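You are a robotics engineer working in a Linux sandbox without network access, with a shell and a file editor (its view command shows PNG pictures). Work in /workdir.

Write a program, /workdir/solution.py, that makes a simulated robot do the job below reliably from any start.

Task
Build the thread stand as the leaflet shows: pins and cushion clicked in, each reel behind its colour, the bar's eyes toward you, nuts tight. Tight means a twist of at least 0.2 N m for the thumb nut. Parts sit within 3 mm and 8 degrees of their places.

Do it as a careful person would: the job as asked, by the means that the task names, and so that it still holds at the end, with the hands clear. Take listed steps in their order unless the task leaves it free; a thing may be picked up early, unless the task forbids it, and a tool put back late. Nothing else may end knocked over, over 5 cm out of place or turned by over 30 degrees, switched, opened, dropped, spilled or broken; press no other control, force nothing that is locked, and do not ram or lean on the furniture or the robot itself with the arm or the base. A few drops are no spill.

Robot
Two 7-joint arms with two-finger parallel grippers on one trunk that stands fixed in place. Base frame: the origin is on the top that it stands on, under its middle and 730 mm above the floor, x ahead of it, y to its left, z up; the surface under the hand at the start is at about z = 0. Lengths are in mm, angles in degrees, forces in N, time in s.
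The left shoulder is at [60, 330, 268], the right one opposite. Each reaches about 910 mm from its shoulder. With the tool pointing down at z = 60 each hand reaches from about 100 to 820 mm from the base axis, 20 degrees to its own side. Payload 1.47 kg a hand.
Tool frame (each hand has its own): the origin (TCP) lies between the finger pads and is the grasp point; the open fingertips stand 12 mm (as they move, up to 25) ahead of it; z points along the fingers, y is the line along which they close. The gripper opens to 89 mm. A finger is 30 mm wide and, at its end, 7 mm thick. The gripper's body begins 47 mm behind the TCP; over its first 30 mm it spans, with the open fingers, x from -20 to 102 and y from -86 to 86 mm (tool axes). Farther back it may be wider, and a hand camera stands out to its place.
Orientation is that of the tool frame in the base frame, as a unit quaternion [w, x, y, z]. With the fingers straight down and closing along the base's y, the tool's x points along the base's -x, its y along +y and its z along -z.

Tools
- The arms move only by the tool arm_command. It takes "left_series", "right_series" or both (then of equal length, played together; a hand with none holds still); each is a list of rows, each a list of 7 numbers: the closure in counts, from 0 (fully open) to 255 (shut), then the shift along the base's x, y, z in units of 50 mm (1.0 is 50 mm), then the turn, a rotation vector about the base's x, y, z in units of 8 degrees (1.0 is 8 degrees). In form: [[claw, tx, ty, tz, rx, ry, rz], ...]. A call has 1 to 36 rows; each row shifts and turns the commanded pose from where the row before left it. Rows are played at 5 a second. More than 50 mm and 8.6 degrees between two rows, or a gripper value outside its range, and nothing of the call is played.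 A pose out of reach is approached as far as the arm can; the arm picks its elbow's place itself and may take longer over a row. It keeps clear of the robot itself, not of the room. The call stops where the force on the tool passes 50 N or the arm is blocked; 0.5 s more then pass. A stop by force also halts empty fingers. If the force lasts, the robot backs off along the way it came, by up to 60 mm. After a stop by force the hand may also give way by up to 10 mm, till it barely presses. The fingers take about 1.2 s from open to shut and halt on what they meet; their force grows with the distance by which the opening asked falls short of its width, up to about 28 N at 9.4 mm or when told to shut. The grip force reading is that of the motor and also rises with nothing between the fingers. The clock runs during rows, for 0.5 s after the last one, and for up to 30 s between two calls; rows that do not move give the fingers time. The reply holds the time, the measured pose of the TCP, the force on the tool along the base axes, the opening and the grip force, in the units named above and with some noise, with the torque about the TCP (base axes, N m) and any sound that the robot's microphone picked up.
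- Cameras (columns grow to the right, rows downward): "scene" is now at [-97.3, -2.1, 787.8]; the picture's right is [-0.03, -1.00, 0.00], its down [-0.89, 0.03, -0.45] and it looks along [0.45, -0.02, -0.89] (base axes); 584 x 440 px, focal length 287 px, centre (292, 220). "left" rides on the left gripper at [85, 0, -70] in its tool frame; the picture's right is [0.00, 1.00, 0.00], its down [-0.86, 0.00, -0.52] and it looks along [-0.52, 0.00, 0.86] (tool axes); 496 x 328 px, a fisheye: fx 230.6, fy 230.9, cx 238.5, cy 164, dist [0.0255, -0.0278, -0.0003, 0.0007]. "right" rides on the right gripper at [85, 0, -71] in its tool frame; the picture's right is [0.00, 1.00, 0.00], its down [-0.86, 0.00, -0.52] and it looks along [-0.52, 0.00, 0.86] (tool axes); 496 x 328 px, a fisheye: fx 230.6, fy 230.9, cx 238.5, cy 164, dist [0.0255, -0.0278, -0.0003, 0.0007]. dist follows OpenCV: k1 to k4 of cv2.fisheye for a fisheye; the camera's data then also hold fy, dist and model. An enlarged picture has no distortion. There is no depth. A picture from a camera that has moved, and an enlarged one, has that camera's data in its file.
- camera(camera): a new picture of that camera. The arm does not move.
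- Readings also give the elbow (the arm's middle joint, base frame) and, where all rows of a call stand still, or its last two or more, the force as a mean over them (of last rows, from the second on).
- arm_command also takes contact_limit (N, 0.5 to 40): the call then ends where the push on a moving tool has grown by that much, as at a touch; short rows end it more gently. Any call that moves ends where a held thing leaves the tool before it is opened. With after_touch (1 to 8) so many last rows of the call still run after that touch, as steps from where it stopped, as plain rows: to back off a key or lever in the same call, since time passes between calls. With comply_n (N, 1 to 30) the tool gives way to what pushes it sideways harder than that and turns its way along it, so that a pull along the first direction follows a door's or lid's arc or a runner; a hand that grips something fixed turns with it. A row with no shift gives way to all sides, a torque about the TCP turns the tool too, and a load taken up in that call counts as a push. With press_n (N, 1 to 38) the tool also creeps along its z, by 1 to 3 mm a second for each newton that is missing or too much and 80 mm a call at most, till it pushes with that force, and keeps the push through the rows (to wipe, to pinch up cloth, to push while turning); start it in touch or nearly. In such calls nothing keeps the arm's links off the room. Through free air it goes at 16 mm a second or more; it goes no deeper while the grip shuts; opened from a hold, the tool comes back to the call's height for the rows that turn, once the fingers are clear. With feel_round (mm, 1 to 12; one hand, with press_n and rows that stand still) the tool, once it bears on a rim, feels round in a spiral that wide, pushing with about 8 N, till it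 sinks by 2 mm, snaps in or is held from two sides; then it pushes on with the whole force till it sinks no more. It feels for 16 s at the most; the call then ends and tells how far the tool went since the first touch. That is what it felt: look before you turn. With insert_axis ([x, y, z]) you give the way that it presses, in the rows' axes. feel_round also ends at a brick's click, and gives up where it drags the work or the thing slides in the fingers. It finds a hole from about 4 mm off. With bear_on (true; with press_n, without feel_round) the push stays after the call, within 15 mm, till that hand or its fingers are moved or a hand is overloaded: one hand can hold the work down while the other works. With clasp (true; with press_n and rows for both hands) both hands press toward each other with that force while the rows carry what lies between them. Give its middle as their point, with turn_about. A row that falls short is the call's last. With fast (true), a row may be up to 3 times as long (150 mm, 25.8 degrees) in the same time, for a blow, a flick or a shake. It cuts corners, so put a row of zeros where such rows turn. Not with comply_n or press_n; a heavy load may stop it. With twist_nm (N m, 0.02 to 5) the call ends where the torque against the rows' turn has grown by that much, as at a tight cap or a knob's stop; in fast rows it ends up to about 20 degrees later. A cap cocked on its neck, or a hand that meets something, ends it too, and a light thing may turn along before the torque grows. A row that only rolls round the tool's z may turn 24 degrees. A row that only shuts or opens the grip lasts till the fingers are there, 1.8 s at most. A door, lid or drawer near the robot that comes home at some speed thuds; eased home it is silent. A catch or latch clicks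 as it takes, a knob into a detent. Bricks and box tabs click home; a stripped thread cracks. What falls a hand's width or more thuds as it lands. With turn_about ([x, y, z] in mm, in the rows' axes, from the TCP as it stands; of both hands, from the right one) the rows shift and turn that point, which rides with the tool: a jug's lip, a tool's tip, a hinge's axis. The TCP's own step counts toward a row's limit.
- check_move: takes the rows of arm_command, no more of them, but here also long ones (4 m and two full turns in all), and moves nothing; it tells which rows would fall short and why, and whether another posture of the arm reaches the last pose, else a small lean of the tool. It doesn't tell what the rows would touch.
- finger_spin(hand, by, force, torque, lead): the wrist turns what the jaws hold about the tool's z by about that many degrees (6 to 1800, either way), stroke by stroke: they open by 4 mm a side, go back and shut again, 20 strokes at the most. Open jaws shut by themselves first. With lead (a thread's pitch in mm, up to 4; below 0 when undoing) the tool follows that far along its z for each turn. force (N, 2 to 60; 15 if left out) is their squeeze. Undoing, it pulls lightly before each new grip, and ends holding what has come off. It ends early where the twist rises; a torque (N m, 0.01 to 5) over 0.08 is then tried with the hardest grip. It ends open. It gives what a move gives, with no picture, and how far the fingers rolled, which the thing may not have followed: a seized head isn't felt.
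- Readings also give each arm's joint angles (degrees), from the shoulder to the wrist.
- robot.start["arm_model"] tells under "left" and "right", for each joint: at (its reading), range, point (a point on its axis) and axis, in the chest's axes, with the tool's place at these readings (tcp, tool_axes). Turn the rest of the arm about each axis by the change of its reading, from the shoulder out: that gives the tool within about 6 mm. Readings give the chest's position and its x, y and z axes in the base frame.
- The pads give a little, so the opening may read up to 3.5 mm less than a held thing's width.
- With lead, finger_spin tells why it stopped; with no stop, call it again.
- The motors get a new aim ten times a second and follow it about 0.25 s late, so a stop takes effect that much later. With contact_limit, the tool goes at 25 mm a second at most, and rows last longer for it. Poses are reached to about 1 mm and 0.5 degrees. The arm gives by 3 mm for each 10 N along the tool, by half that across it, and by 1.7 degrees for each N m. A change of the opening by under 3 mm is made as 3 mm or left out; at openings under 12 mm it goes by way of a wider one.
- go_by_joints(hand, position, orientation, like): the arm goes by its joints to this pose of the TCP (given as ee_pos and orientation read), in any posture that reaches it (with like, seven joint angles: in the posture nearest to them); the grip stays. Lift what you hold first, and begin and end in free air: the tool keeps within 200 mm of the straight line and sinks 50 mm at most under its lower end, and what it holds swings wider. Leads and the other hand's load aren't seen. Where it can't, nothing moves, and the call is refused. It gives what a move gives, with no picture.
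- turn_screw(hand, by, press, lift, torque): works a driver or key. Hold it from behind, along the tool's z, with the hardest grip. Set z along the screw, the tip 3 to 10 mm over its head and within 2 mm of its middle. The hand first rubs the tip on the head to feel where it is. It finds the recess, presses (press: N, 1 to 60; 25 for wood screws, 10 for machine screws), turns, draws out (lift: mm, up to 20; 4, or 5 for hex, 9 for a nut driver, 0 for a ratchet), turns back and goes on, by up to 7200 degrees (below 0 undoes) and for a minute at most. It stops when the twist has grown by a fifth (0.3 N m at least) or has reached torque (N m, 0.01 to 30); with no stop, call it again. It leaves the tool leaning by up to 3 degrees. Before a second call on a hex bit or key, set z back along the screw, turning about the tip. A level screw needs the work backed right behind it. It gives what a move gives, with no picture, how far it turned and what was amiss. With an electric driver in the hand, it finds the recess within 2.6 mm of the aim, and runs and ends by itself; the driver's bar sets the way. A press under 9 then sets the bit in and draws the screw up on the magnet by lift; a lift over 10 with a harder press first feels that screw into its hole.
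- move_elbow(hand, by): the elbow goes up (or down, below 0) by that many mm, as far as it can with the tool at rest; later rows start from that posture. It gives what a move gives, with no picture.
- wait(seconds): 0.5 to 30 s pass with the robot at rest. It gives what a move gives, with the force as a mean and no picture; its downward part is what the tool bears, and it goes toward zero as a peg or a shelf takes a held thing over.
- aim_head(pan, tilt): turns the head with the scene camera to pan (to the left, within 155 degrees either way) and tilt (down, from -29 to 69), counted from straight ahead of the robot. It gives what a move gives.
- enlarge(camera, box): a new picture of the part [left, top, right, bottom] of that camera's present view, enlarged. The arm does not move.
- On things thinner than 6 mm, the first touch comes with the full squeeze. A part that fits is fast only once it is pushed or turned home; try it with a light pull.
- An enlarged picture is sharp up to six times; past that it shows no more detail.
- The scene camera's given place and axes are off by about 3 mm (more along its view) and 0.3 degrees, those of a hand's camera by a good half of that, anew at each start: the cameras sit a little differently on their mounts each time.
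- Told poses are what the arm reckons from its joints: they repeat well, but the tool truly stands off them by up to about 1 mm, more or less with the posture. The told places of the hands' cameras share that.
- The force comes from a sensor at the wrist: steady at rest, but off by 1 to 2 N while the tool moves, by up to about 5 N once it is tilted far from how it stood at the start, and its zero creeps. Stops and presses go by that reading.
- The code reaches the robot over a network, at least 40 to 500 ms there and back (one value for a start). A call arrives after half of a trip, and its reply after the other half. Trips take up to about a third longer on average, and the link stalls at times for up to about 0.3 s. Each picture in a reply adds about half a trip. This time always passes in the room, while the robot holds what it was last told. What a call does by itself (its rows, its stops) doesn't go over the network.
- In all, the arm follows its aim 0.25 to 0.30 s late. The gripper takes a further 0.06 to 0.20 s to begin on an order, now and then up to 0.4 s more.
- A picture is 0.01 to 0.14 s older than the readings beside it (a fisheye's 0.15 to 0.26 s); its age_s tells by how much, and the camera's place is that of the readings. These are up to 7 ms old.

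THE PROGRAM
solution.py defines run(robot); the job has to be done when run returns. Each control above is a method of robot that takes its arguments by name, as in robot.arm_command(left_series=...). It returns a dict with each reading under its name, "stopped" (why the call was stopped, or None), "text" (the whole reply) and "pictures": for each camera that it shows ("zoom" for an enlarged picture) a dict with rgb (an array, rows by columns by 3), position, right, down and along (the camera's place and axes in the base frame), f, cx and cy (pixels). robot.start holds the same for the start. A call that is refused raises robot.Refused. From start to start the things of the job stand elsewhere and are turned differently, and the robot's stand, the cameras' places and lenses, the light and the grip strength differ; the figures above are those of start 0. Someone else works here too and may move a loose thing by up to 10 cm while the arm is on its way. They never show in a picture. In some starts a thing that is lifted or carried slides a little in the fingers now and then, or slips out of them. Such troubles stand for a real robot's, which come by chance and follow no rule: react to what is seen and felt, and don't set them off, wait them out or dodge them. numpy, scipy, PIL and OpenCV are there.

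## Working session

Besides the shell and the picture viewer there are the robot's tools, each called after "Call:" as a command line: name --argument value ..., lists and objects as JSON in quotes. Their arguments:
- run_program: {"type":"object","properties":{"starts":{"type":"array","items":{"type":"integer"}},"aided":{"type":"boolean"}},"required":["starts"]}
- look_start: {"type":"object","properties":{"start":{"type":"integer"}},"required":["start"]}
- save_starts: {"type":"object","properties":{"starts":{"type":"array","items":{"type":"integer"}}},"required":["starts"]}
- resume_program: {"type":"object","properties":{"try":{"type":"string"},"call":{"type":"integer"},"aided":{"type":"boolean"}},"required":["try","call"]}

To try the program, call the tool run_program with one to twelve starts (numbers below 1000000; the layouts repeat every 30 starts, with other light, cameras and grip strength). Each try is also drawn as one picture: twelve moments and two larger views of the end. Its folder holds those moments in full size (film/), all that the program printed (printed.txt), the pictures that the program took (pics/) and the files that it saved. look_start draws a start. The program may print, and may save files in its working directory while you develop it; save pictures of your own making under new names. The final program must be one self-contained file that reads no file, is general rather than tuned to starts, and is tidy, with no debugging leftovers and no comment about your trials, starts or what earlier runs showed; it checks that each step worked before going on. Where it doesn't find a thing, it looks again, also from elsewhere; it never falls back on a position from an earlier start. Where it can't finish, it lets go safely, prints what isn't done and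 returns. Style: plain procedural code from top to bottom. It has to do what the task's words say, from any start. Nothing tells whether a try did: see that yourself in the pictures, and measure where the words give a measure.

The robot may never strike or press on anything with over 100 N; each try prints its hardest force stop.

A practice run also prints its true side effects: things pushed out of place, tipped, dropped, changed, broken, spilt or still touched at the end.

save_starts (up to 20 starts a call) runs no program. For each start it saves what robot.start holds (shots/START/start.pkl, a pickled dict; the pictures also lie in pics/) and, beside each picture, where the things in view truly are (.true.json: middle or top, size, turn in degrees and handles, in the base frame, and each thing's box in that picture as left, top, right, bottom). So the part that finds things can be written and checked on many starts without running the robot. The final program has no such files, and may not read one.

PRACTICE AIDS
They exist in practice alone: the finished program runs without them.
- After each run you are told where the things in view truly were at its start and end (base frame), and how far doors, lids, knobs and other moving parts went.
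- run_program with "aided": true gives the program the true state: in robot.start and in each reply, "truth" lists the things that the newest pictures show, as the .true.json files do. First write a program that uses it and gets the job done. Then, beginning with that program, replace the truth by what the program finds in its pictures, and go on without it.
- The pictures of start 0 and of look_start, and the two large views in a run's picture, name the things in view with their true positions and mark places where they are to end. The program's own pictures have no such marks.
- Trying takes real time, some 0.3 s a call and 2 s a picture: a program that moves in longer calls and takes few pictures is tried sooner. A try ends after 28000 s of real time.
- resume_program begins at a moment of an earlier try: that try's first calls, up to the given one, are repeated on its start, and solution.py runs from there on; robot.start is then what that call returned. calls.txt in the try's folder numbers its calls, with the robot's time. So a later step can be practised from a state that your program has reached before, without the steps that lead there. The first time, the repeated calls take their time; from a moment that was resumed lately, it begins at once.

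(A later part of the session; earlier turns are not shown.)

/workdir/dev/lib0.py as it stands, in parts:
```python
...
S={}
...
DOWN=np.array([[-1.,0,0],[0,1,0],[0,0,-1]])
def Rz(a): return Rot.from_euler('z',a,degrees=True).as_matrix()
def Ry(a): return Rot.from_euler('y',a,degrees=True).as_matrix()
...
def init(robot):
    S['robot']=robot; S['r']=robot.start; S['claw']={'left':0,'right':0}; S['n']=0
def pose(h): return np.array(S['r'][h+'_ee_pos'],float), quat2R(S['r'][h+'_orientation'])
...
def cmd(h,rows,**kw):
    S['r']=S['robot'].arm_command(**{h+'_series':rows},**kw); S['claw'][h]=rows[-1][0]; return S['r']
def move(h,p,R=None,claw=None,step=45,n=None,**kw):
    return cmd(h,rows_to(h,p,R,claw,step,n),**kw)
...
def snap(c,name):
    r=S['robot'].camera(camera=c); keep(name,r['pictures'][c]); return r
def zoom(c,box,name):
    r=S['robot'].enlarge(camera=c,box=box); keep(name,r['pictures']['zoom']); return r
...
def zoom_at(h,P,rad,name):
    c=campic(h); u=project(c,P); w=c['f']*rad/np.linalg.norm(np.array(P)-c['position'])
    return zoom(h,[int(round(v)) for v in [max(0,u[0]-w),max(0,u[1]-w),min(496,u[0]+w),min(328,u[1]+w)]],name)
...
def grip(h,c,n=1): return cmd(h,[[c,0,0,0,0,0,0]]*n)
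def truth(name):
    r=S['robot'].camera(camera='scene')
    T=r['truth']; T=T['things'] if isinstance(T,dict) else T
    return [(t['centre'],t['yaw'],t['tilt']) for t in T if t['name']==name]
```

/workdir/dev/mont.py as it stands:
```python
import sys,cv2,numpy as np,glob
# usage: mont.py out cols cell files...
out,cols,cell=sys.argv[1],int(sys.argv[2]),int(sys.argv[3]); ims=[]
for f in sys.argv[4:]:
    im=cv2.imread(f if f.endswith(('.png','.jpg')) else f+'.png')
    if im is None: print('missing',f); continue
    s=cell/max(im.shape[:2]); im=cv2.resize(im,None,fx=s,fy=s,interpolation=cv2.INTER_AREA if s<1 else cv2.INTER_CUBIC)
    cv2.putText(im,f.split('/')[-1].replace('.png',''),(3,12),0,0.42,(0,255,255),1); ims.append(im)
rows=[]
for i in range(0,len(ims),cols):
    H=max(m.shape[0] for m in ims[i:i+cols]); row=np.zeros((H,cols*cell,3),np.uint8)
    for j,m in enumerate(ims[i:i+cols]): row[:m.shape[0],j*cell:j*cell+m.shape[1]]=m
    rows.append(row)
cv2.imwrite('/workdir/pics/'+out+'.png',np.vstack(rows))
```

Call:
run_program --starts '[0]' --aided true

```text
start 0: the program ran to its end; ended at 59 s after 31 calls; force stops 0; side effects: none; picture: runs/006_start0/film.png
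truly, at the start (base frame, mm): thread stand base middle [254.0, 7.0, 64.0], turned 82.0 degrees; cotton reel middle [275.0, 224.0, 30.0], turned 4.0 degrees; cotton reel middle [210.0, 283.0, 30.0], turned 4.0 degrees; cotton reel middle [335.0, 228.0, 30.0], turned 4.0 degrees; cotton reel middle [215.0, 219.0, 30.0], turned 4.0 degrees; cotton reel middle [330.0, 292.0, 30.0], turned 4.0 degrees; cotton reel middle [270.0, 287.0, 30.0], turned 4.0 degrees; thimble middle [316.0, -376.0, 11.0], turned 131.0 degrees; guide bar middle [305.0, -220.0, 20.0], turned 0.0 degrees; reel pin middle [200.0, -265.0, 45.0], turned 0.0 degrees; reel pin middle [200.0, -310.0, 45.0], turned 0.0 degrees; reel pin middle [235.0, -265.0, 45.0], turned 0.0 degrees; reel pin middle [235.0, -310.0, 45.0], turned 0.0 degrees; reel pin middle [270.0, -265.0, 45.0], turned 0.0 degrees; reel pin middle [270.0, -310.0, 45.0], turned 0.0 degrees; pin cushion middle [319.0, -288.0, 30.0], turned 0.0 degrees
truly, at the end (base frame, mm): thread stand base middle [253.0, 12.0, 64.0], turned 25.0 degrees; cotton reel middle [275.0, 224.0, 30.0], turned 4.0 degrees; cotton reel middle [210.0, 283.0, 30.0], turned 4.0 degrees; cotton reel middle [335.0, 228.0, 30.0], turned 4.0 degrees; cotton reel middle [215.0, 219.0, 30.0], turned 4.0 degrees; cotton reel middle [330.0, 292.0, 30.0], turned 4.0 degrees; cotton reel middle [270.0, 287.0, 30.0], turned 4.0 degrees; thimble middle [316.0, -376.0, 11.0], turned 131.0 degrees; guide bar middle [305.0, -220.0, 20.0], turned 0.0 degrees; reel pin middle [200.0, -265.0, 45.0], turned 0.0 degrees; reel pin middle [200.0, -310.0, 45.0], turned 0.0 degrees; reel pin middle [235.0, -265.0, 45.0], turned 0.0 degrees; reel pin middle [235.0, -310.0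, 45.0], turned 0.0 degrees; reel pin middle [270.0, -265.0, 45.0], turned 0.0 degrees; reel pin middle [270.0, -310.0, 45.0], turned 0.0 degrees; pin cushion middle [319.0, -288.0, 30.0], turned 0.0 degrees
8.4 J [68.9, -29.0, -11.2, 167.3, -7.6, 41.5, -70.2] stop None ["left joints allow a turn about the tool's z of: [140.0, -310.0]", "right joints allow a turn about the tool's z of: [300.0, -150.0]"]
w left t 45.3 p [225.6 127.9  96.4] rv [ 0.2  0.8 44.9] F [-2.1, -11.6, -10.9] M [-0.12, 0.42, 0.04] gap 12.8 27.9 J [36.2, -30.2, 16.2, 167.6, 13.1, 42.8, -94.6] stop None []
w right t 45.3 p [ 194.7 -101.2   96.5] rv [  0.    0.5 -45. ] F [1.5, 11.9, -11.6] M [0.1, 0.36, -0.08] gap 12.8 28.1 J [68.9, -29.0, -11.2, 167.3, -7.5, 41.5, -70.2] stop None []
[([251.0, 7.0, 68.0], 83.0, 2)]
e left t 49.9 p [341.6  96.9  93.8] rv [  0.7   0.9 -15.5] F [-4.6, 1.8, -8.1] M [0.27, 0.09, -0.14] gap 12.8 28.0 J [37.9, -5.8, 1.8, 147.8, 0.1, 39.1, -156.0] stop None ["left joints allow a turn about the tool's z of: [20.0, -330.0]", "right joints allow a turn about the tool's z of: [220.0, -180.0]"]
e right t 49.9 p [131.2  -1.   93.9] rv [  -0.7   -0.1 -105.2] F [4.5, 0.2, -12.3] M [0.27, 0.22, -0.19] gap 12.8 27.3 J [66.1, -11.9, 12.1, 154.0, 4.4, 38.2, -0.4] stop None ["left joints allow a turn about the tool's z of: [20.0, -330.0]", "right joints allow a turn about the tool's z of: [220.0, -180.0]"]
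[([253.0, 11.0, 65.0], 25.0, 2)]
d left t 51.9 p [342.6  97.4  91.1] rv [  0.2   1.  -15.2] F [-8.8, 8.9, 8.5] M [0.07, 0.19, -0.08] gap 12.8 27.9 J [37.8, -5.3, 1.5, 148.0, 0.8, 38.3, -156.5] stop None ["left joints allow a turn about the tool's z of: [20.0, -330.0]", "right joints allow a turn about the tool's z of: [180.0, -180.0]"]
d right t 51.9 p [130.6   1.5  90.9] rv [  -0.    -0.5 -105. ] F [1.9, -3.1, 3.2] M [-0.01, -0.04, -0.17] gap 12.8 28.1 J [65.9, -11.0, 12.6, 153.9, 3.6, 37.3, 0.4] stop None ["left joints allow a turn about the tool's z of: [20.0, -330.0]", "right joints allow a turn about the tool's z of: [180.0, -180.0]"]
d left t 58.0 p [345.4  94.6 225. ] rv [ -0.2  -0.1 -15.3] F [-0.2, 0.1, 0.3] M [-0.01, -0.02, 0.01] gap 53.6 0.1 J [37.8, -19.1, 1.5, 136.8, 0.7, 62.1, -156.3] stop None ["left joints allow a turn about the tool's z of: [20.0, -360.0]", "right joints allow a turn about the tool's z of: [230.0, -230.0]"]
d right t 58.0 p [129.3   1.5 224.3] rv [   0.1   -0.4 -105.1] F [-0.1, -0.1, -0.5] M [0.02, -0.03, 0.0] gap 54.4 0.0 J [65.6, -25.8, 11.5, 141.8, 5.1, 63.8, -1.2] stop None ["left joints allow a turn about the tool's z of: [20.0, -360.0]", "right joints allow a turn about the tool's z of: [230.0, -230.0]"]
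[([253.0, 12.0, 64.0], 25.0, 0)]
```

```bash
cd /workdir; head -c 3200 runs/006_start0/printed.txt | cut -c1-260; cd runs/006_start0;  python3 ../../dev/mont.py a 3 496 l0 r0 film/08*.png
```

```text
50 72.1 0.1 1.4
100 54.1 0.1 3.0
150 36.7 0.2 4.7
180 26.0 0.1 6.3
200 18.9 0.0 7.7
220 12.1 0.0 9.3
235 6.0 0.1 10.7
245 4.1 0.0 12.4
255 0.0 23.4 13.8
230 10.0 0.1 15.2
200 18.9 0.0 16.8
0 88.4 0.2 19.0
<class 'list'> [{'name': 'thread stand base', 'centre': [254.0, 7.0, 64.0], 'size': [270.0, 136.0, 127.0], 'yaw': 82.0, 'tilt': 0, 'foot_top_z': [0.0, 127.0]}, {'name': 'cotton reel', 'centre': [275.0, 224.0, 30.0], 'size': [29.0, 29.0, 48.0], 'yaw': 4.0, 'til
a left t 21.2 p [226.4 129.9 199.9] rv [ 0.  -0.1 45.2] F [-0.1, 0.4, -0.4] M [-0.06, -0.01, 0.0] gap 54.1 0.1 J [34.8, -43.9, 14.0, 157.1, 10.4, 66.2, -94.1] stop None ["left joints allow a turn about the tool's z of: [160.0, -320.0]"]
a right t 23.5 p [ 194.4 -104.3  199. ] rv [ -0.5   0.1 -45.2] F [0.0, -0.2, -0.2] M [0.04, 0.0, -0.01] gap 54.4 0.1 J [69.4, -41.9, -9.2, 156.6, -6.7, 65.5, -69.4] stop None ["right joints allow a turn about the tool's z of: [310.0, -170.0]"]
b left t 28.9 p [226.2 130.7  89.6] rv [ 0.1  0.  45.1] F [-0.2, 0.1, 0.2] M [-0.02, -0.03, 0.0] gap 54.1 0.1 J [35.9, -29.7, 17.0, 168.7, 12.8, 40.7, -93.9] stop None ["left joints allow a turn about the tool's z of: [140.0, -300.0]"]
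b right t 34.3 p [ 193.9 -104.3   89.3] rv [ -0.1  -0.2 -45. ] F [0.1, -0.2, 0.0] M [0.02, 0.02, 0.0] gap 54.4 0.0 J [68.6, -28.3, -10.8, 168.4, -8.3, 39.9, -69.6] stop None ["right joints allow a turn about the tool's z of: [300.0, -150.0]"]
c left t 38.0 p [228.6 127.9  90.8] rv [-0.6 -0.1 44.9] F [5.7, -6.5, 0.0] M [0.03, -0.15, 0.07] gap 12.8 28.2 J [36.0, -29.4, 16.9, 168.5, 12.9, 40.0, -94.2] stop None ["left joints allow a turn about the tool's z of: [140.0, -300.0]"]
c right t 40.0 p [ 196.  -101.3   90.5] rv [  0.6  -0.4 -45.1] F [4.7, 6.2, 0.0] M [0.18, -0.06, -0.02] gap 12.8 27.6 J [68.5, -28.0, -10.8, 168.1, -8.4, 39.3, -69.6] stop None ["right joints allow a turn about the tool's z of: [300.0, -150.0]"]
w left t 41.9 p [228.2 127.8  90.9] rv [-0.5 -0.1 44.8] F [2.5, -5.2, 0.0] M [-0.17, -0.15, -0.03] gap 12.8 28.1 J [36.1, -29.5, 16.9, 168.5, 12.9, 40.1, -94.2] stop None []
w right t 41.9 p [ 196.  -101.3   90.5] rv [  0.6  -0.4 -45.1] F [4.1, 5.0, 0.0] M [-0.01, -0.12, -0.01] gap 12.8 28.4 J [68.5, -28.0, -10.9, 168.1, -8.4, 39.3, -69.6] stop None []
d left t 43.4 p [225.6 127.9  96.4] rv [ 0.1  0.9 44.9] F [-1.8, -11.7, -10.9] M [-0.11, 0.46, 0.01] gap 12.8 27.7 J [36.2, -30.2, 16.2, 167.6, 13.1, 42.8, -94.6] stop None ["left joints allow a turn about the tool's z of: [140.0, -310.0]", "right joints allow
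d right t 43.4 p [ 194.6 -101.2   96.6] rv [  0.    0.5 -45. ] F [1.5, 11.8, -11.7] M [0.12, 0.36, -0.04] gap 12.8 28.4 J [68.9, -29.0, -11.2, 167.3, -7.6, 41.5, -70.2] stop None ["left joints allow a turn about the tool's z of: [140.0, -310.0]", "right joints
w left t 45.3 p [225.6 127.9  96.4] rv [ 0.2  0.8 44.9] F [-2.1, -11.6, -10.9] M [-0.12, 0.42, 0.04] gap 12.8 27.9 J [36.2, -30.2, 16.2, 167.6, 13.1, 42.8, -94.6] stop None []
w right t 45.3 p [ 194.7 -101.2   96.5] rv [  0.    0.5 -45. ] F [1.5, 11.9, -11.
```

View /workdir/pics/a.png

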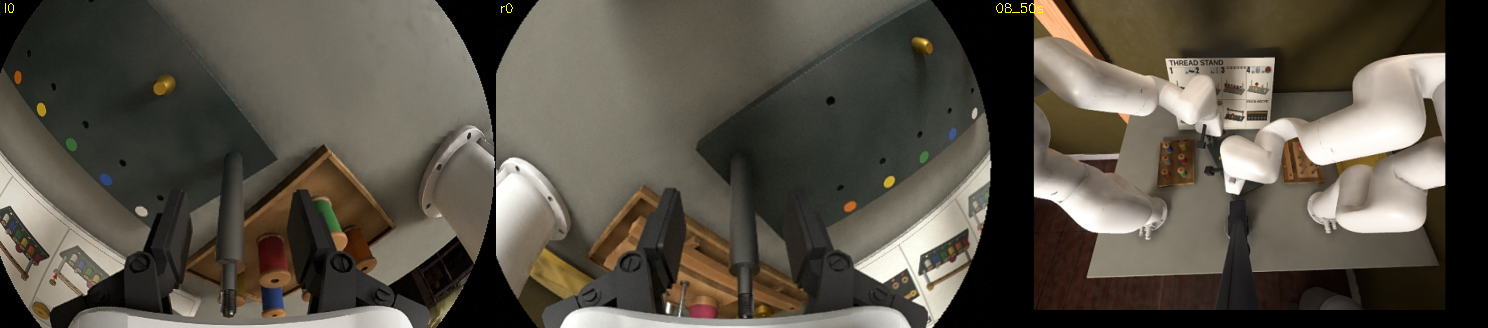

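```bash
cd /workdir; cat >> dev/lib0.py <<'EOF'
def show(tag,h,r=None):
    r=r or S['r']
    p,R=pose(h)
    ex=[l for l in r['text'].split('\n') if not l.startswith(('left_','right_','time_s','chest','head','left joints allow','right joints allow'))]
    print(tag,h[0],'t',r['time_s'],p,Rot.from_matrix(R@DOWN.T).as_rotvec(degrees=True).round(1),'F',r[h+'_contact_force'],'g',r[h+'_finger_gap'],r['stopped'] or '',ex or '')
def fine(h,p,R,n=3,tol=.25):
    for i in range(n):
        move(h,p,R)
        if np.linalg.norm(pose(h)[0]-p)<tol: break
EOF
cat > dev/e4.py <<'EOF'
def run(robot):
    init(robot)
    h='right'
    move('left',[350,330,300],Rz(45)@DOWN)
    R=Rz(-45)@DOWN
    P=np.array([300,-265,0.])
    move(h,P+[0,0,130],R,claw=190); show('a',h)
    for i in range(3): move(h,P+[0,0,130],R); show('a2',h)
    for i in range(2): grip(h,190); show('still',h)
    for d in (.1,.2,.3,.5,1,-.3):
        cmd(h,[[190,d/50,0,0,0,0,0]]); show(f'step{d}',h)
    R=DOWN
    P=np.array([300,-265,0.]); move(h,P+[0,0,130],R)
    zoom_at(h,P+[0,0,50],50,'p0')
    fine(h,P+[0,0,82],R); show('b',h); zoom_at(h,P+[0,0,50],40,'p1')
    grip(h,255); show('c',h); zoom_at(h,P+[0,0,50],40,'p2')
    move(h,P+[0,0,112],R,n=3); show('d',h); zoom_at(h,P+[0,0,80],40,'p3')
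    move(h,P+[0,0,170],R); show('d',h)
    a=np.radians(-98); ex=np.array([np.cos(a),np.sin(a),0]); ey=np.array([-ex[1],ex[0],0]); C=np.array([352,6,0.])
    H=C+22*ex-30*ey; R=Rz(-8)@DOWN
    move(h,H+[0,0,170],R); snap(h,'v0'); zoom_at(h,C+[0,0,12],110,'v1')
    fine(h,H+[0,0,92],R); show('e',h); zoom_at(h,H+[0,0,25],25,'p4'); snap(h,'v2')
    # side view with the other hand
    move('left',H+[0,170,110],Rz(90)@Ry(-25)@DOWN); show('l','left'); snap('left','side'); zoom_at('left',H+[0,0,60],70,'side1')
    move('left',H+[0,250,200],Rz(45)@DOWN)
    move(h,H+[0,0,72],R,contact_limit=3,step=2); show('f',h); zoom_at(h,H+[0,0,25],25,'p5')
    cmd(h,[[255,0,0,0,0,0,0]]*3,press_n=25,feel_round=4); show('g',h); zoom_at(h,H+[0,0,25],25,'p6')
    print(truth('reel pin'))
    p=pose(h)[0]
    grip(h,200); show('h',h); move(h,p+[0,0,90],R); zoom_at(h,H+[0,0,45],50,'p7')
    grip(h,255); Q=C+10*ex+10*ey
    move(h,Q+[0,0,150],R); fine(h,Q+[0,0,45],R);  move(h,Q+[0,0,30],R,contact_limit=2,step=1); show('touch',h)
    move(h,Q+[0,0,170],R)
EOF
cat dev/lib0.py dev/e4.py > solution.py
```

```text
(no output)
```

Call:
run_program --starts '[16]' --aided true

```text
start 16: the program crashed; ended at 33 s after 35 calls; force stops 0; side effects: reel pin is still touched; picture: runs/007_start16/film.png
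truly, at the start (base frame, mm): thread stand base middle [352.0, 6.0, 64.0], turned -98.0 degrees; cotton reel middle [375.0, 223.0, 30.0], turned 0.0 degrees; cotton reel middle [315.0, 287.0, 30.0], turned 0.0 degrees; cotton reel middle [435.0, 223.0, 30.0], turned 0.0 degrees; cotton reel middle [315.0, 223.0, 30.0], turned 0.0 degrees; cotton reel middle [435.0, 287.0, 30.0], turned 0.0 degrees; cotton reel middle [375.0, 287.0, 30.0], turned 0.0 degrees; thimble middle [392.0, -391.0, 11.0], turned 108.0 degrees; guide bar middle [405.0, -220.0, 20.0], turned 0.0 degrees; reel pin middle [300.0, -265.0, 45.0], turned 0.0 degrees; reel pin middle [300.0, -310.0, 45.0], turned 0.0 degrees; reel pin middle [335.0, -265.0, 45.0], turned 0.0 degrees; reel pin middle [335.0, -310.0, 45.0], turned 0.0 degrees; reel pin middle [370.0, -265.0, 45.0], turned 0.0 degrees; reel pin middle [370.0, -310.0, 45.0], turned 0.0 degrees; pin cushion middle [419.0, -288.0, 30.0], turned 0.0 degrees
truly, at the end (base frame, mm): thread stand base middle [352.0, 6.0, 64.0], turned -98.0 degrees; cotton reel middle [375.0, 223.0, 30.0], turned 0.0 degrees; cotton reel middle [315.0, 287.0, 30.0], turned 0.0 degrees; cotton reel middle [435.0, 223.0, 30.0], turned 0.0 degrees; cotton reel middle [315.0, 223.0, 30.0], turned 0.0 degrees; cotton reel middle [435.0, 287.0, 30.0], turned 0.0 degrees; cotton reel middle [375.0, 287.0, 30.0], turned 0.0 degrees; thimble middle [392.0, -391.0, 11.0], turned 108.0 degrees; guide bar middle [405.0, -220.0, 20.0], turned 0.0 degrees; reel pin middle [318.0, -16.0, 53.0], turned -8.0 degrees; reel pin middle [300.0, -310.0, 45.0], turned 0.0 degrees; reel pin middle [335.0, -265.0, 45.0], turned 0.0 degrees; reel pin middle [335.0, -310.0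, 45.0], turned 0.0 degrees; reel pin middle [370.0, -265.0, 45.0], turned 0.0 degrees; reel pin middle [370.0, -310.0, 45.0], turned 0.0 degrees; pin cushion middle [419.0, -288.0, 30.0], turned 0.0 degrees
0.1   0.1 -44.9] F [0.1, -0.1, -0.1] g 22.4  
a2 r t 7.1 [ 300.  -265.3  129.4] [  0.6  -0.2 -45.4] F [-0.1, 0.0, 0.0] g 22.4  
still r t 8.0 [ 299.9 -265.3  129.4] [  0.6  -0.2 -45.4] F [0.0, 0.0, -0.1] g 22.4  
still r t 8.8 [ 299.9 -265.3  129.4] [  0.6  -0.2 -45.4] F [-0.2, -0.1, 0.0] g 22.4  
step0.1 r t 9.6 [ 299.9 -265.3  129.4] [  0.6  -0.2 -45.4] F [0.0, 0.1, 0.1] g 22.4  
step0.2 r t 10.5 [ 299.9 -265.3  129.4] [  0.6  -0.2 -45.4] F [-0.1, 0.0, 0.1] g 22.4  
step0.3 r t 11.4 [ 299.9 -265.3  129.4] [  0.6  -0.2 -45.4] F [-0.1, 0.1, 0.1] g 22.4  
step0.5 r t 12.2 [ 301.  -265.5  129.4] [  0.6  -0.2 -45.4] F [-0.1, -0.1, 0.0] g 22.4  
step1 r t 13.1 [ 301.9 -265.5  129.5] [  0.6  -0.2 -45.4] F [0.0, 0.2, -0.1] g 22.4  
step-0.3 r t 13.9 [ 301.8 -265.6  129.4] [  0.6  -0.2 -45.4] F [-0.1, 0.1, 0.1] g 22.4  
b r t 18.7 [ 300.6 -265.8   81.3] [ 0.3 -0.3  0.1] F [-0.2, 0.0, 0.0] g 22.4  
c r t 20.3 [ 300.7 -265.7   81.3] [ 0.3 -0.3  0.1] F [-0.3, 0.0, 0.0] g 6.1  
d r t 21.7 [ 300.1 -265.4  112.8] [-0.1  0.  -0.5] F [0.0, -0.2, -0.1] g 6.1  
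d r t 23.0 [ 299.3 -264.5  168.9] [-0.1  0.   0.1] F [-0.2, 0.0, -0.4] g 6.1  
e r t 30.3 [318.8 -11.9  91.8] [ 0.2 -0.5 -7.7] F [-0.1, 0.1, -0.2] g 6.1  
l l t 32.7 [320.7 168.1 118.8] [ 17.8 -18.1  86.2] F [0.3, 5.5, 2.8] g 88.8  ['left hand out of reach, approached as far as the arm can: row 7 (row 7: the arm would meet the other arm; short by 14.0 mm and 3.0 degrees)']
Traceback (most recent call last):
  File "solution.py", line 89, in run
    move('left',H+[0,170,110],Rz(90)@Ry(-25)@DOWN); show('l','left'); snap('left','side'); zoom_at('left',H+[0,0,60],70,'side1')
                                                                                           ~~~~~~~^^^^^^^^^^^^^^^^^^^^^^^^^^^^^^
  File "solution.py", line 50, in zoom_at
    return zoom(h,[int(round(v)) for v in [max(0,u[0]-w),max(0,u[1]-w),min(496,u[0]+w),min(328,u[1]+w)]],name)
  File "solution.py", line 34, in zoom
    r=S['robot'].enlarge(camera=c,box=box); keep(name,r['pictures']['zoom']); return r
Refused: -37 is not a number from 0 to 328
```

```bash
cd /workdir/runs/007_start16; head -5 printed.txt; python3 ../../dev/mont.py a 4 400 p0 p1 p2 p3 v1 p4 v2 side
```

```text
a r t 4.5 [ 299.6 -265.5  129.3] [ -0.1   0.1 -44.9] F [0.6, 0.3, 0.1] g 22.4  
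a2 r t 5.4 [ 300.2 -264.1  130.6] [ -0.1   0.  -44.9] F [-0.1, 0.0, 0.0] g 22.4  
a2 r t 6.3 [ 300.1 -265.2  130.6] [ -0.1   0.1 -44.9] F [0.1, -0.1, -0.1] g 22.4  
a2 r t 7.1 [ 300.  -265.3  129.4] [  0.6  -0.2 -45.4] F [-0.1, 0.0, 0.0] g 22.4  
still r t 8.0 [ 299.9 -265.3  129.4] [  0.6  -0.2 -45.4] F [0.0, 0.0, -0.1] g 22.4  
```

View /workdir/pics/a.png

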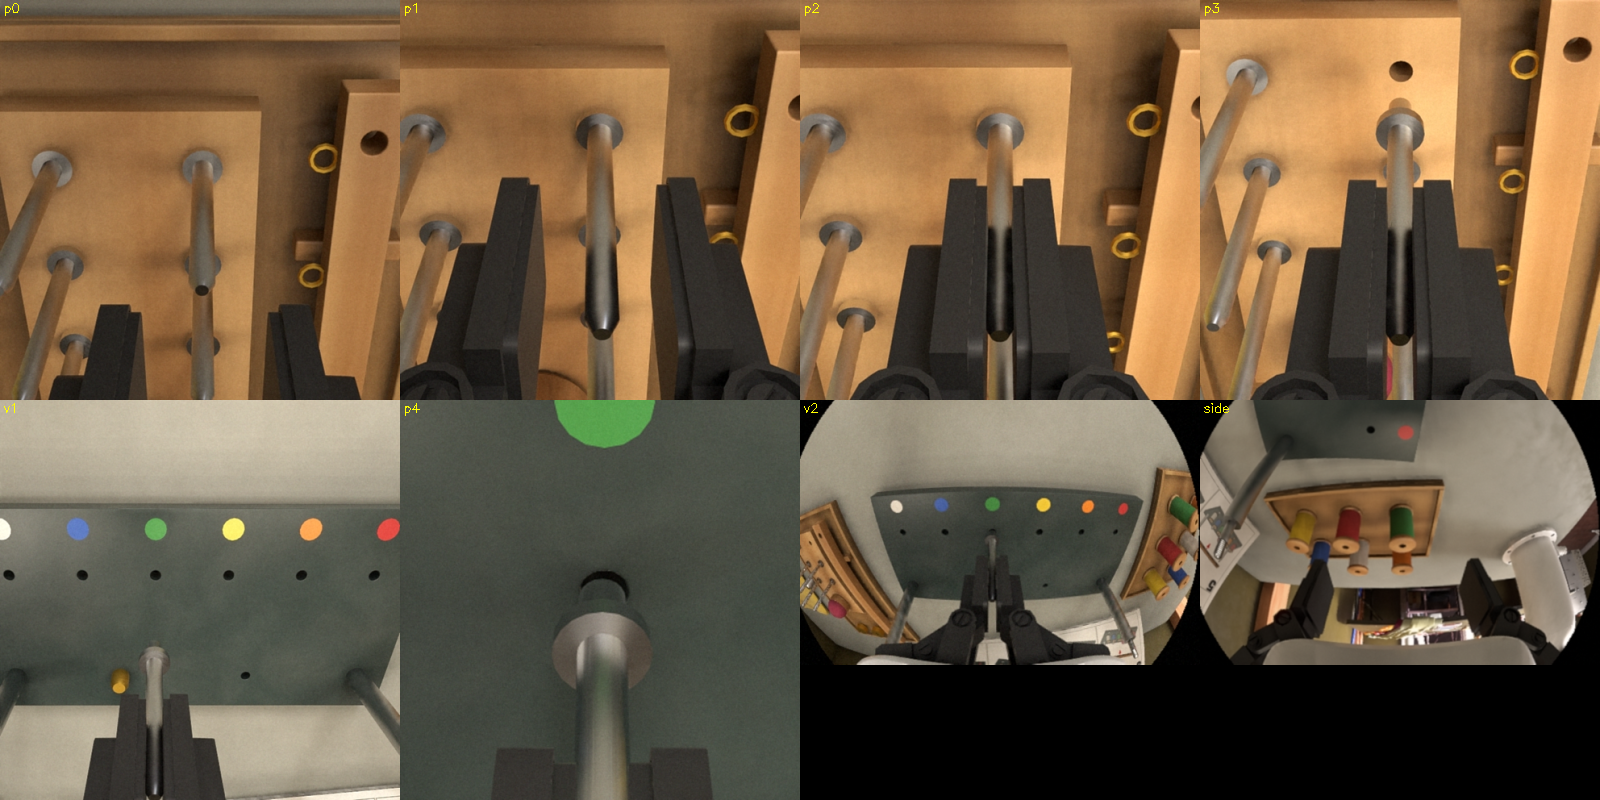

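```bash
cd /workdir; cat > dev/e5.py <<'EOF'
def run(robot):
    init(robot)
    h='right'
    move('left',[350,330,300],Rz(45)@DOWN)
    R=DOWN; P=np.array([300,-20,160.])
    move(h,P,R,claw=190); show('a',h)
    def sh(t): 
        p,Rr=pose(h); print(t,(p-P).round(1),Rot.from_matrix(Rr@DOWN.T).as_rotvec(degrees=True).round(1),S['r'][h+'_joint angles'])
    sh('0'); S['r']=robot.wait(seconds=1); sh('wait')
    for ax in (0,2):
        for s in (1,-1):
            for i in range(8):
                d=[0,0,0]; d[ax]=s*.3/50
                cmd(h,[[190,*d,0,0,0]]); sh(f'{ax}{s:+d}')
    for k in range(4):
        cmd(h,[[190,0,0,.2,0,0,0]]); sh('up'); cmd(h,[[190,0,0,-.2,0,0,0]]); sh('down')
    for k in range(2):
        cmd(h,[[190,0,0,.2,0,0,0],[190,0,0,-.2,0,0,0]]); sh('updown')
    for k in range(2):
        cmd(h,[[190,0,0,.2,0,0,0],[190,0,0,-.2,0,0,0]],contact_limit=5); sh('updown cl')
    for k in range(2):
        cmd(h,[[190,.9,0,.2,0,0,0]]*2+[[190,-.9,0,-.2,0,0,0]]*2); sh('far')
EOF
cat dev/lib0.py dev/e5.py > solution.py
```

```text
(no output)
```

Call:
run_program --starts '[16]' --aided true

```text
start 16: the program ran to its end; ended at 48 s after 49 calls; force stops 0; side effects: none; picture: runs/008_start16/film.png
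truly, at the start (base frame, mm): thread stand base middle [352.0, 6.0, 64.0], turned -98.0 degrees; cotton reel middle [375.0, 223.0, 30.0], turned 0.0 degrees; cotton reel middle [315.0, 287.0, 30.0], turned 0.0 degrees; cotton reel middle [435.0, 223.0, 30.0], turned 0.0 degrees; cotton reel middle [315.0, 223.0, 30.0], turned 0.0 degrees; cotton reel middle [435.0, 287.0, 30.0], turned 0.0 degrees; cotton reel middle [375.0, 287.0, 30.0], turned 0.0 degrees; thimble middle [392.0, -391.0, 11.0], turned 108.0 degrees; guide bar middle [405.0, -220.0, 20.0], turned 0.0 degrees; reel pin middle [300.0, -265.0, 45.0], turned 0.0 degrees; reel pin middle [300.0, -310.0, 45.0], turned 0.0 degrees; reel pin middle [335.0, -265.0, 45.0], turned 0.0 degrees; reel pin middle [335.0, -310.0, 45.0], turned 0.0 degrees; reel pin middle [370.0, -265.0, 45.0], turned 0.0 degrees; reel pin middle [370.0, -310.0, 45.0], turned 0.0 degrees; pin cushion middle [419.0, -288.0, 30.0], turned 0.0 degrees
truly, at the end (base frame, mm): thread stand base middle [352.0, 6.0, 64.0], turned -98.0 degrees; cotton reel middle [375.0, 223.0, 30.0], turned 0.0 degrees; cotton reel middle [315.0, 287.0, 30.0], turned 0.0 degrees; cotton reel middle [435.0, 223.0, 30.0], turned 0.0 degrees; cotton reel middle [315.0, 223.0, 30.0], turned 0.0 degrees; cotton reel middle [435.0, 287.0, 30.0], turned 0.0 degrees; cotton reel middle [375.0, 287.0, 30.0], turned 0.0 degrees; thimble middle [392.0, -391.0, 11.0], turned 108.0 degrees; guide bar middle [405.0, -220.0, 20.0], turned 0.0 degrees; reel pin middle [300.0, -265.0, 45.0], turned 0.0 degrees; reel pin middle [300.0, -310.0, 45.0], turned 0.0 degrees; reel pin middle [335.0, -265.0, 45.0], turned 0.0 degrees; reel pin middle [335.0, -310.0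, 45.0], turned 0.0 degrees; reel pin middle [370.0, -265.0, 45.0], turned 0.0 degrees; reel pin middle [370.0, -310.0, 45.0], turned 0.0 degrees; pin cushion middle [419.0, -288.0, 30.0], turned 0.0 degrees
.6, -10.0, -17.0, 139.1, -3.7, 50.5, -124.8]
0-1 [0.3 0.4 0.4] [0. 0. 0.] [69.6, -10.0, -17.0, 139.1, -3.7, 50.5, -124.8]
2+1 [0.3 0.4 0.4] [0. 0. 0.] [69.6, -10.0, -17.0, 139.1, -3.7, 50.5, -124.8]
2+1 [0.3 0.4 0.4] [0. 0. 0.] [69.6, -10.0, -17.0, 139.1, -3.7, 50.5, -124.8]
2+1 [0.3 0.4 0.4] [0. 0. 0.] [69.6, -10.0, -17.0, 139.1, -3.7, 50.5, -124.8]
2+1 [0.4 0.5 1.5] [0. 0. 0.] [69.6, -10.1, -17.0, 139.0, -3.8, 50.7, -124.8]
2+1 [0.4 0.5 1.4] [0. 0. 0.] [69.6, -10.1, -17.0, 139.0, -3.8, 50.7, -124.8]
2+1 [0.4 0.5 1.4] [0. 0. 0.] [69.6, -10.1, -17.0, 139.0, -3.8, 50.7, -124.8]
2+1 [0.3 0.5 2.5] [0. 0. 0.] [69.6, -10.2, -17.0, 138.9, -3.8, 50.9, -124.8]
2+1 [0.3 0.5 2.4] [0. 0. 0.] [69.6, -10.2, -17.0, 138.9, -3.8, 50.9, -124.8]
2-1 [0.3 0.5 2.5] [0. 0. 0.] [69.6, -10.2, -17.0, 138.9, -3.8, 50.9, -124.8]
2-1 [0.3 0.5 2.4] [0. 0. 0.] [69.6, -10.2, -17.0, 138.9, -3.8, 50.9, -124.8]
2-1 [0.2 0.3 1.2] [0. 0. 0.] [69.6, -10.1, -17.0, 139.0, -3.8, 50.7, -124.8]
2-1 [0.2 0.3 1.3] [0. 0. 0.] [69.6, -10.1, -17.0, 139.0, -3.8, 50.7, -124.8]
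2-1 [0.2 0.3 1.3] [0. 0. 0.] [69.6, -10.1, -17.0, 139.0, -3.8, 50.7, -124.8]
2-1 [0.4 0.6 0.3] [0. 0. 0.] [69.6, -10.0, -17.0, 139.1, -3.7, 50.5, -124.8]
2-1 [0.4 0.6 0.4] [0. 0. 0.] [69.6, -10.0, -17.0, 139.1, -3.7, 50.5, -124.8]
2-1 [0.4 0.6 0.4] [0. 0. 0.] [69.6, -10.0, -17.0, 139.1, -3.7, 50.5, -124.8]
up [-0.1 -0.2 10. ] [0.1 0.  0. ] [69.4, -11.1, -16.8, 138.4, -4.0, 52.2, -124.6]
down [ 0.  -0.2  0.3] [0. 0. 0.] [69.4, -10.1, -16.8, 139.2, -3.7, 50.5, -124.8]
up [-0.5  0.3 10.2] [0.1 0.  0. ] [69.3, -11.1, -16.5, 138.4, -3.9, 52.3, -124.6]
down [ 0.  -0.1  0.1] [0. 0. 0.] [69.2, -10.0, -16.7, 139.2, -3.7, 50.5, -124.9]
up [-0.4  0.3  9.7] [0. 0. 0.] [69.1, -11.0, -16.4, 138.4, -3.9, 52.2, -124.6]
down [0.1 0.  0. ] [0. 0. 0.] [69.0, -10.0, -16.5, 139.2, -3.6, 50.4, -124.9]
up [-0.2  0.3  9.9] [0. 0. 0.] [68.9, -11.0, -16.2, 138.4, -3.8, 52.2, -124.7]
down [ 0.1  0.2 -0.1] [0. 0. 0.] [68.8, -9.9, -16.3, 139.2, -3.6, 50.4, -124.9]
updown [0.2 0.5 0.4] [0. 0. 0.] [68.7, -9.9, -16.2, 139.1, -3.5, 50.5, -125.0]
updown [ 0.4 -0.3  0.1] [0. 0. 0.] [68.5, -10.0, -16.1, 139.2, -3.5, 50.4, -125.0]
updown cl [ 0.   0.3 -0.1] [0. 0. 0.] [68.4, -9.9, -15.8, 139.2, -3.5, 50.4, -125.0]
updown cl [-0.1  0.2 -0.1] [0. 0. 0.] [68.2, -9.9, -15.7, 139.2, -3.4, 50.4, -125.0]
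far [-0.1  0.4  0.4] [ 0.1 -0.2  0. ] [66.9, -10.0, -14.3, 139.3, -3.3, 50.3, -125.1]
far [-0.3  0.4  0.3] [ 0.  -0.1  0. ] [71.7, -10.2, -19.0, 139.2, -4.3, 50.4, -124.3]
```

```bash
cd /workdir; head -24 runs/008_start16/printed.txt
```

```text
a r t 4.7 [300.1 -20.5 159.7] [-0.2  0.1  0. ] F [0.0, 0.0, 0.3] g 22.4  
0 [ 0.1 -0.5 -0.3] [-0.2  0.1  0. ] [69.6, -9.9, -17.1, 139.1, -3.8, 50.7, -124.8]
wait [ 0.1  0.4 -0.5] [0. 0. 0.] [69.7, -9.9, -17.1, 139.2, -3.7, 50.4, -124.8]
0+1 [ 0.1  0.4 -0.5] [0. 0. 0.] [69.7, -9.9, -17.1, 139.2, -3.7, 50.4, -124.8]
0+1 [ 0.1  0.4 -0.5] [0. 0. 0.] [69.7, -9.9, -17.1, 139.2, -3.7, 50.4, -124.8]
0+1 [ 1.2  0.3 -0.4] [0. 0. 0.] [69.6, -9.8, -17.2, 139.1, -3.7, 50.4, -125.0]
0+1 [ 1.1  0.4 -0.4] [0. 0. 0.] [69.6, -9.8, -17.2, 139.1, -3.7, 50.4, -125.0]
0+1 [ 1.1  0.4 -0.4] [0. 0. 0.] [69.6, -9.8, -17.2, 139.1, -3.7, 50.4, -125.0]
0+1 [ 1.1  0.4 -0.4] [0. 0. 0.] [69.6, -9.8, -17.2, 139.1, -3.7, 50.4, -125.0]
0+1 [2.4 0.3 0.5] [0. 0. 0.] [69.5, -9.8, -17.2, 138.9, -3.7, 50.5, -125.1]
0+1 [2.3 0.3 0.4] [0. 0. 0.] [69.5, -9.8, -17.2, 138.9, -3.7, 50.5, -125.1]
0-1 [2.3 0.4 0.5] [0. 0. 0.] [69.5, -9.8, -17.2, 138.9, -3.7, 50.5, -125.1]
0-1 [2.3 0.3 0.4] [0. 0. 0.] [69.5, -9.8, -17.2, 138.9, -3.7, 50.5, -125.1]
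0-1 [1.2 0.5 0.5] [0. 0. 0.] [69.6, -9.9, -17.1, 139.0, -3.7, 50.5, -125.0]
0-1 [1.3 0.4 0.5] [0. 0. 0.] [69.6, -9.9, -17.1, 139.0, -3.7, 50.5, -125.0]
0-1 [1.3 0.5 0.5] [0. 0. 0.] [69.6, -9.9, -17.1, 139.0, -3.7, 50.5, -125.0]
0-1 [0.2 0.5 0.4] [0. 0. 0.] [69.6, -10.0, -17.0, 139.1, -3.7, 50.5, -124.8]
0-1 [0.3 0.4 0.4] [0. 0. 0.] [69.6, -10.0, -17.0, 139.1, -3.7, 50.5, -124.8]
0-1 [0.3 0.4 0.4] [0. 0. 0.] [69.6, -10.0, -17.0, 139.1, -3.7, 50.5, -124.8]
2+1 [0.3 0.4 0.4] [0. 0. 0.] [69.6, -10.0, -17.0, 139.1, -3.7, 50.5, -124.8]
2+1 [0.3 0.4 0.4] [0. 0. 0.] [69.6, -10.0, -17.0, 139.1, -3.7, 50.5, -124.8]
2+1 [0.3 0.4 0.4] [0. 0. 0.] [69.6, -10.0, -17.0, 139.1, -3.7, 50.5, -124.8]
2+1 [0.4 0.5 1.5] [0. 0. 0.] [69.6, -10.1, -17.0, 139.0, -3.8, 50.7, -124.8]
2+1 [0.4 0.5 1.4] [0. 0. 0.] [69.6, -10.1, -17.0, 139.0, -3.8, 50.7, -124.8]
```

```bash
cd /workdir; cat >> dev/lib0.py <<'EOF'
AIM={}
def sync(h): AIM[h]=pose(h)
def go(h,*pts,R=None,claw=None,step=45,**kw):
    if h not in AIM: sync(h)
    p0,R0=AIM[h]; rows=[]
    if claw is None: claw=S['claw'][h]
    if R is None: R=R0
    for i,p in enumerate(pts):
        p=np.array(p,float); d=p-p0; w=Rot.from_matrix(R@R0.T).as_rotvec(degrees=True)
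        k=int(max(1,np.ceil(np.linalg.norm(d)/step),np.ceil(np.linalg.norm(w)/8.0)))
        rows+=[[claw,*(d/k/50).tolist(),*(w/k/8).tolist()]]*k
        p0,R0=p,R
    r=cmd(h,rows,**kw); AIM[h]=(p0,R0)
    if r['stopped'] or np.abs(pose(h)[0]-p0).max()>1.5: print('   resync',(pose(h)[0]-p0)); sync(h)
    return r
def U(z): return np.array([0,0,z])
EOF
cat > dev/e6.py <<'EOF'
def run(robot):
    init(robot)
    h='right'
    go('left',[350,330,300],R=Rz(45)@DOWN)
    a=np.radians(-98); ex=np.array([np.cos(a),np.sin(a),0]); ey=np.array([-ex[1],ex[0],0]); C=np.array([352,6,0.]); RB=Rz(-8)@DOWN
    B=lambda x,y:C+x*ex+y*ey
    for i,(P,H) in enumerate([([300,-265,0],B(-110,-30)),([300,-310,0],B(-66,-30)),([335,-265,0],B(-22,-30)+[1.5,0,0])]):
        P=np.array(P,float)
        go(h,P+U(170),R=DOWN,claw=190); go(h,P+U(82)); grip(h,255); show('c',h)
        go(h,P+U(170)); go(h,H+U(170),R=RB); go(h,H+U(92)); show('e',h); zoom_at(h,H+U(25),25,f'pa{i}')
        go(h,H+U(70),contact_limit=3,step=2); show('f',h); zoom_at(h,H+U(25),25,f'pb{i}')
        if i==0: cmd(h,[[255,0,0,0,0,0,0]]*10,press_n=25)
        else: cmd(h,[[255,0,0,0,0,0,0]]*3,press_n=25,feel_round=4)
        show('g',h); zoom_at(h,H+U(25),25,f'pc{i}'); sync(h)
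        p=pose(h)[0]
        go(h,p+U(4),contact_limit=3,step=1); show('pull',h)
        grip(h,200); show('h',h); go(h,p+U(90)); zoom_at(h,H+U(45),50,f'pd{i}')
    print(truth('reel pin'))
    grip(h,255); Q=B(10,10)
    go(h,Q+U(170)); go(h,Q+U(45));  go(h,Q+U(30),contact_limit=2,step=1); show('touch',h)
    go(h,Q+U(170))
    # cushion
    P=np.array([419,-288,0.]); H=B(-41,44)
    go(h,P+U(170),R=DOWN,claw=80); go(h,P+U(48)); zoom_at(h,P+U(30),45,'c0'); grip(h,255); show('cush',h); go(h,P+U(170)); zoom_at(h,P+U(150),45,'c1')
    go(h,H+U(170),R=RB); zoom_at(h,B(-41,0)+U(12),120,'c2'); go(h,H+U(60)); zoom_at(h,H+U(30),45,'c3')
    go(h,H+U(35),contact_limit=3,step=2); show('f',h)
    cmd(h,[[255,0,0,0,0,0,0]]*3,press_n=25,feel_round=4); show('g',h); sync(h); zoom_at(h,H+U(30),45,'c4')
    grip(h,100); go(h,H+U(170)); print(truth('pin cushion'))
    go(h,[350,-330,250],R=Rz(-45)@DOWN)
    h='left'
    for i,(P,H) in enumerate([([375,223,0],B(-110,-30)),([315,287,0],B(-66,-30)),([435,223,0],B(-22,-30))]):
        P=np.array(P,float)
        go(h,P+U(180),R=Rz(10)@DOWN,claw=120); zoom_at(h,P+U(40),45,f'ra{i}'); go(h,P+U(64)); grip(h,255); show('c',h); zoom_at(h,P+U(40),40,f'rb{i}')
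        go(h,P+U(180)); go(h,H+U(180),R=RB); go(h,H+U(140)); show('e',h); zoom_at(h,H+U(100),55,f'rc{i}')
        go(h,H+U(65),contact_limit=3,step=5); show('f',h); zoom_at(h,H+U(45),55,f'rd{i}')
        p=pose(h)[0]
        grip(h,150); show('h',h); go(h,p+U(110))
    print(truth('cotton reel'))
    go(h,[350,330,300],R=Rz(45)@DOWN)
    zoom('scene',[240,160,350,242],'end')
EOF
cat dev/lib0.py dev/e6.py > solution.py
```

```text
(no output)
```

Call:
run_program --starts '[16]' --aided true

```text
start 16: the program ran to its end; ended at 157 s after 111 calls; force stops 0; side effects: none; picture: runs/009_start16/film.png
truly, at the start (base frame, mm): thread stand base middle [352.0, 6.0, 64.0], turned -98.0 degrees; cotton reel middle [375.0, 223.0, 30.0], turned 0.0 degrees; cotton reel middle [315.0, 287.0, 30.0], turned 0.0 degrees; cotton reel middle [435.0, 223.0, 30.0], turned 0.0 degrees; cotton reel middle [315.0, 223.0, 30.0], turned 0.0 degrees; cotton reel middle [435.0, 287.0, 30.0], turned 0.0 degrees; cotton reel middle [375.0, 287.0, 30.0], turned 0.0 degrees; thimble middle [392.0, -391.0, 11.0], turned 108.0 degrees; guide bar middle [405.0, -220.0, 20.0], turned 0.0 degrees; reel pin middle [300.0, -265.0, 45.0], turned 0.0 degrees; reel pin middle [300.0, -310.0, 45.0], turned 0.0 degrees; reel pin middle [335.0, -265.0, 45.0], turned 0.0 degrees; reel pin middle [335.0, -310.0, 45.0], turned 0.0 degrees; reel pin middle [370.0, -265.0, 45.0], turned 0.0 degrees; reel pin middle [370.0, -310.0, 45.0], turned 0.0 degrees; pin cushion middle [419.0, -288.0, 30.0], turned 0.0 degrees
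truly, at the end (base frame, mm): thread stand base middle [352.0, 7.0, 64.0], turned -98.0 degrees; cotton reel middle [266.0, 129.0, 24.0], turned -165.0 degrees; cotton reel middle [332.0, 75.0, 43.0], turned -30.0 degrees; cotton reel middle [325.0, 33.0, 40.0], turned -22.0 degrees; cotton reel middle [315.0, 223.0, 30.0], turned 0.0 degrees; cotton reel middle [435.0, 287.0, 30.0], turned 0.0 degrees; cotton reel middle [375.0, 287.0, 30.0], turned 0.0 degrees; thimble middle [392.0, -391.0, 11.0], turned 108.0 degrees; guide bar middle [404.0, -220.0, 20.0], turned 0.0 degrees; reel pin middle [383.0, 122.0, 21.0], turned 108.0 degrees; reel pin middle [332.0, 76.0, 42.0], turned -4.0 degrees; reel pin middle [276.0, 38.0, 15.0], turned 135.0 degrees; reel pin middle [334.0, -310.0, 45.0], turned 0.0 degrees; reel pin middle [369.0, -265.0, 45.0], turned 0.0 degrees; reel pin middle [369.0, -310.0, 45.0], turned 0.0 degrees; pin cushion middle [399.0, 41.0, 27.0], turned -6.0 degrees
s held from two sides; the commanded pose is now the measured one ['the right tool went since the first touch: [-1.3, -2.4, -19.4]', 'heard: snap', 'stopped in row 3 (right hand): it sank and bears again, or is held from two sides; the commanded pose is now the measured one']
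[([399.0, 41.0, 27.0], -6.0, 0)]
c l t 113.3 [374.4 224.   64. ] [ 0.3  0.2 10.2] F [0.1, -0.4, 0.3] g 28.5  
e l t 116.8 [337.1 120.3 140.7] [ 0.2  0.  -7.9] F [0.3, -0.2, 0.0] g 28.5  
   resync [-0.3  0.6 17.2]
f l t 120.4 [337.3 119.7  82.2] [ 0.2  0.1 -7.9] F [-0.5, -0.7, 0.7] g 26.9 stopped in row 14 (left hand): the force on the tool changed by as much as was asked; the commanded pose now lies on the row's line, as far along as the tool got ["stopped in row 14 (left hand): the force on the tool changed by as much as was asked; the commanded pose now lies on the row's line, as far along as the tool got"]
h l t 121.6 [337.3 119.7  82.2] [ 0.1  0.  -7.9] F [-0.3, -0.3, 0.3] g 37.1  
c l t 128.0 [315.2 286.3  64.8] [ 0.  -0.2  9.8] F [-0.1, -0.2, 0.3] g 28.5  
e l t 133.5 [331.4  75.1 140.5] [-0.1  0.  -7.8] F [0.3, 0.0, -0.2] g 28.5  
   resync [ 0.9 -1.2 12.2]
f l t 137.2 [332.4  74.3  77.2] [-0.1  0.  -7.8] F [0.0, -0.2, 0.5] g 28.0 stopped in row 15 (left hand): the force on the tool changed by as much as was asked; the commanded pose now lies on the row's line, as far along as the tool got ["stopped in row 15 (left hand): the force on the tool changed by as much as was asked; the commanded pose now lies on the row's line, as far along as the tool got"]
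h l t 138.7 [331.4  75.4  77.3] [-0.1  0.  -7.8] F [-0.3, -0.1, 0.2] g 37.1  
c l t 144.4 [433.8 223.1  64.6] [ 0.  -0.1 10. ] F [-0.2, 0.1, 0.5] g 28.5  
e l t 148.3 [324.1  32.7 140.3] [ 0.2 -0.1 -8.3] F [-0.1, -0.2, 0.1] g 28.5  
   resync [-1.2  1.1  9. ]
f l t 152.2 [324.2  33.1  74. ] [ 0.2 -0.1 -8.3] F [-0.2, -0.3, 0.4] g 28.0 stopped in row 15 (left hand): the force on the tool changed by as much as was asked; the commanded pose now lies on the row's line, as far along as the tool got ["stopped in row 15 (left hand): the force on the tool changed by as much as was asked; the commanded pose now lies on the row's line, as far along as the tool got"]
h l t 153.5 [324.4  32.3  74.4] [ 0.1 -0.1 -8.1] F [-0.9, -1.4, 1.2] g 36.8  
[([266.0, 129.0, 24.0], -165.0, 180), ([332.0, 75.0, 43.0], -30.0, 2), ([325.0, 33.0, 40.0], -22.0, 0), ([315.0, 223.0, 30.0], 0.0, 0), ([435.0, 287.0, 30.0], 0.0, 0), ([375.0, 287.0, 30.0], 0.0, 0)]
```

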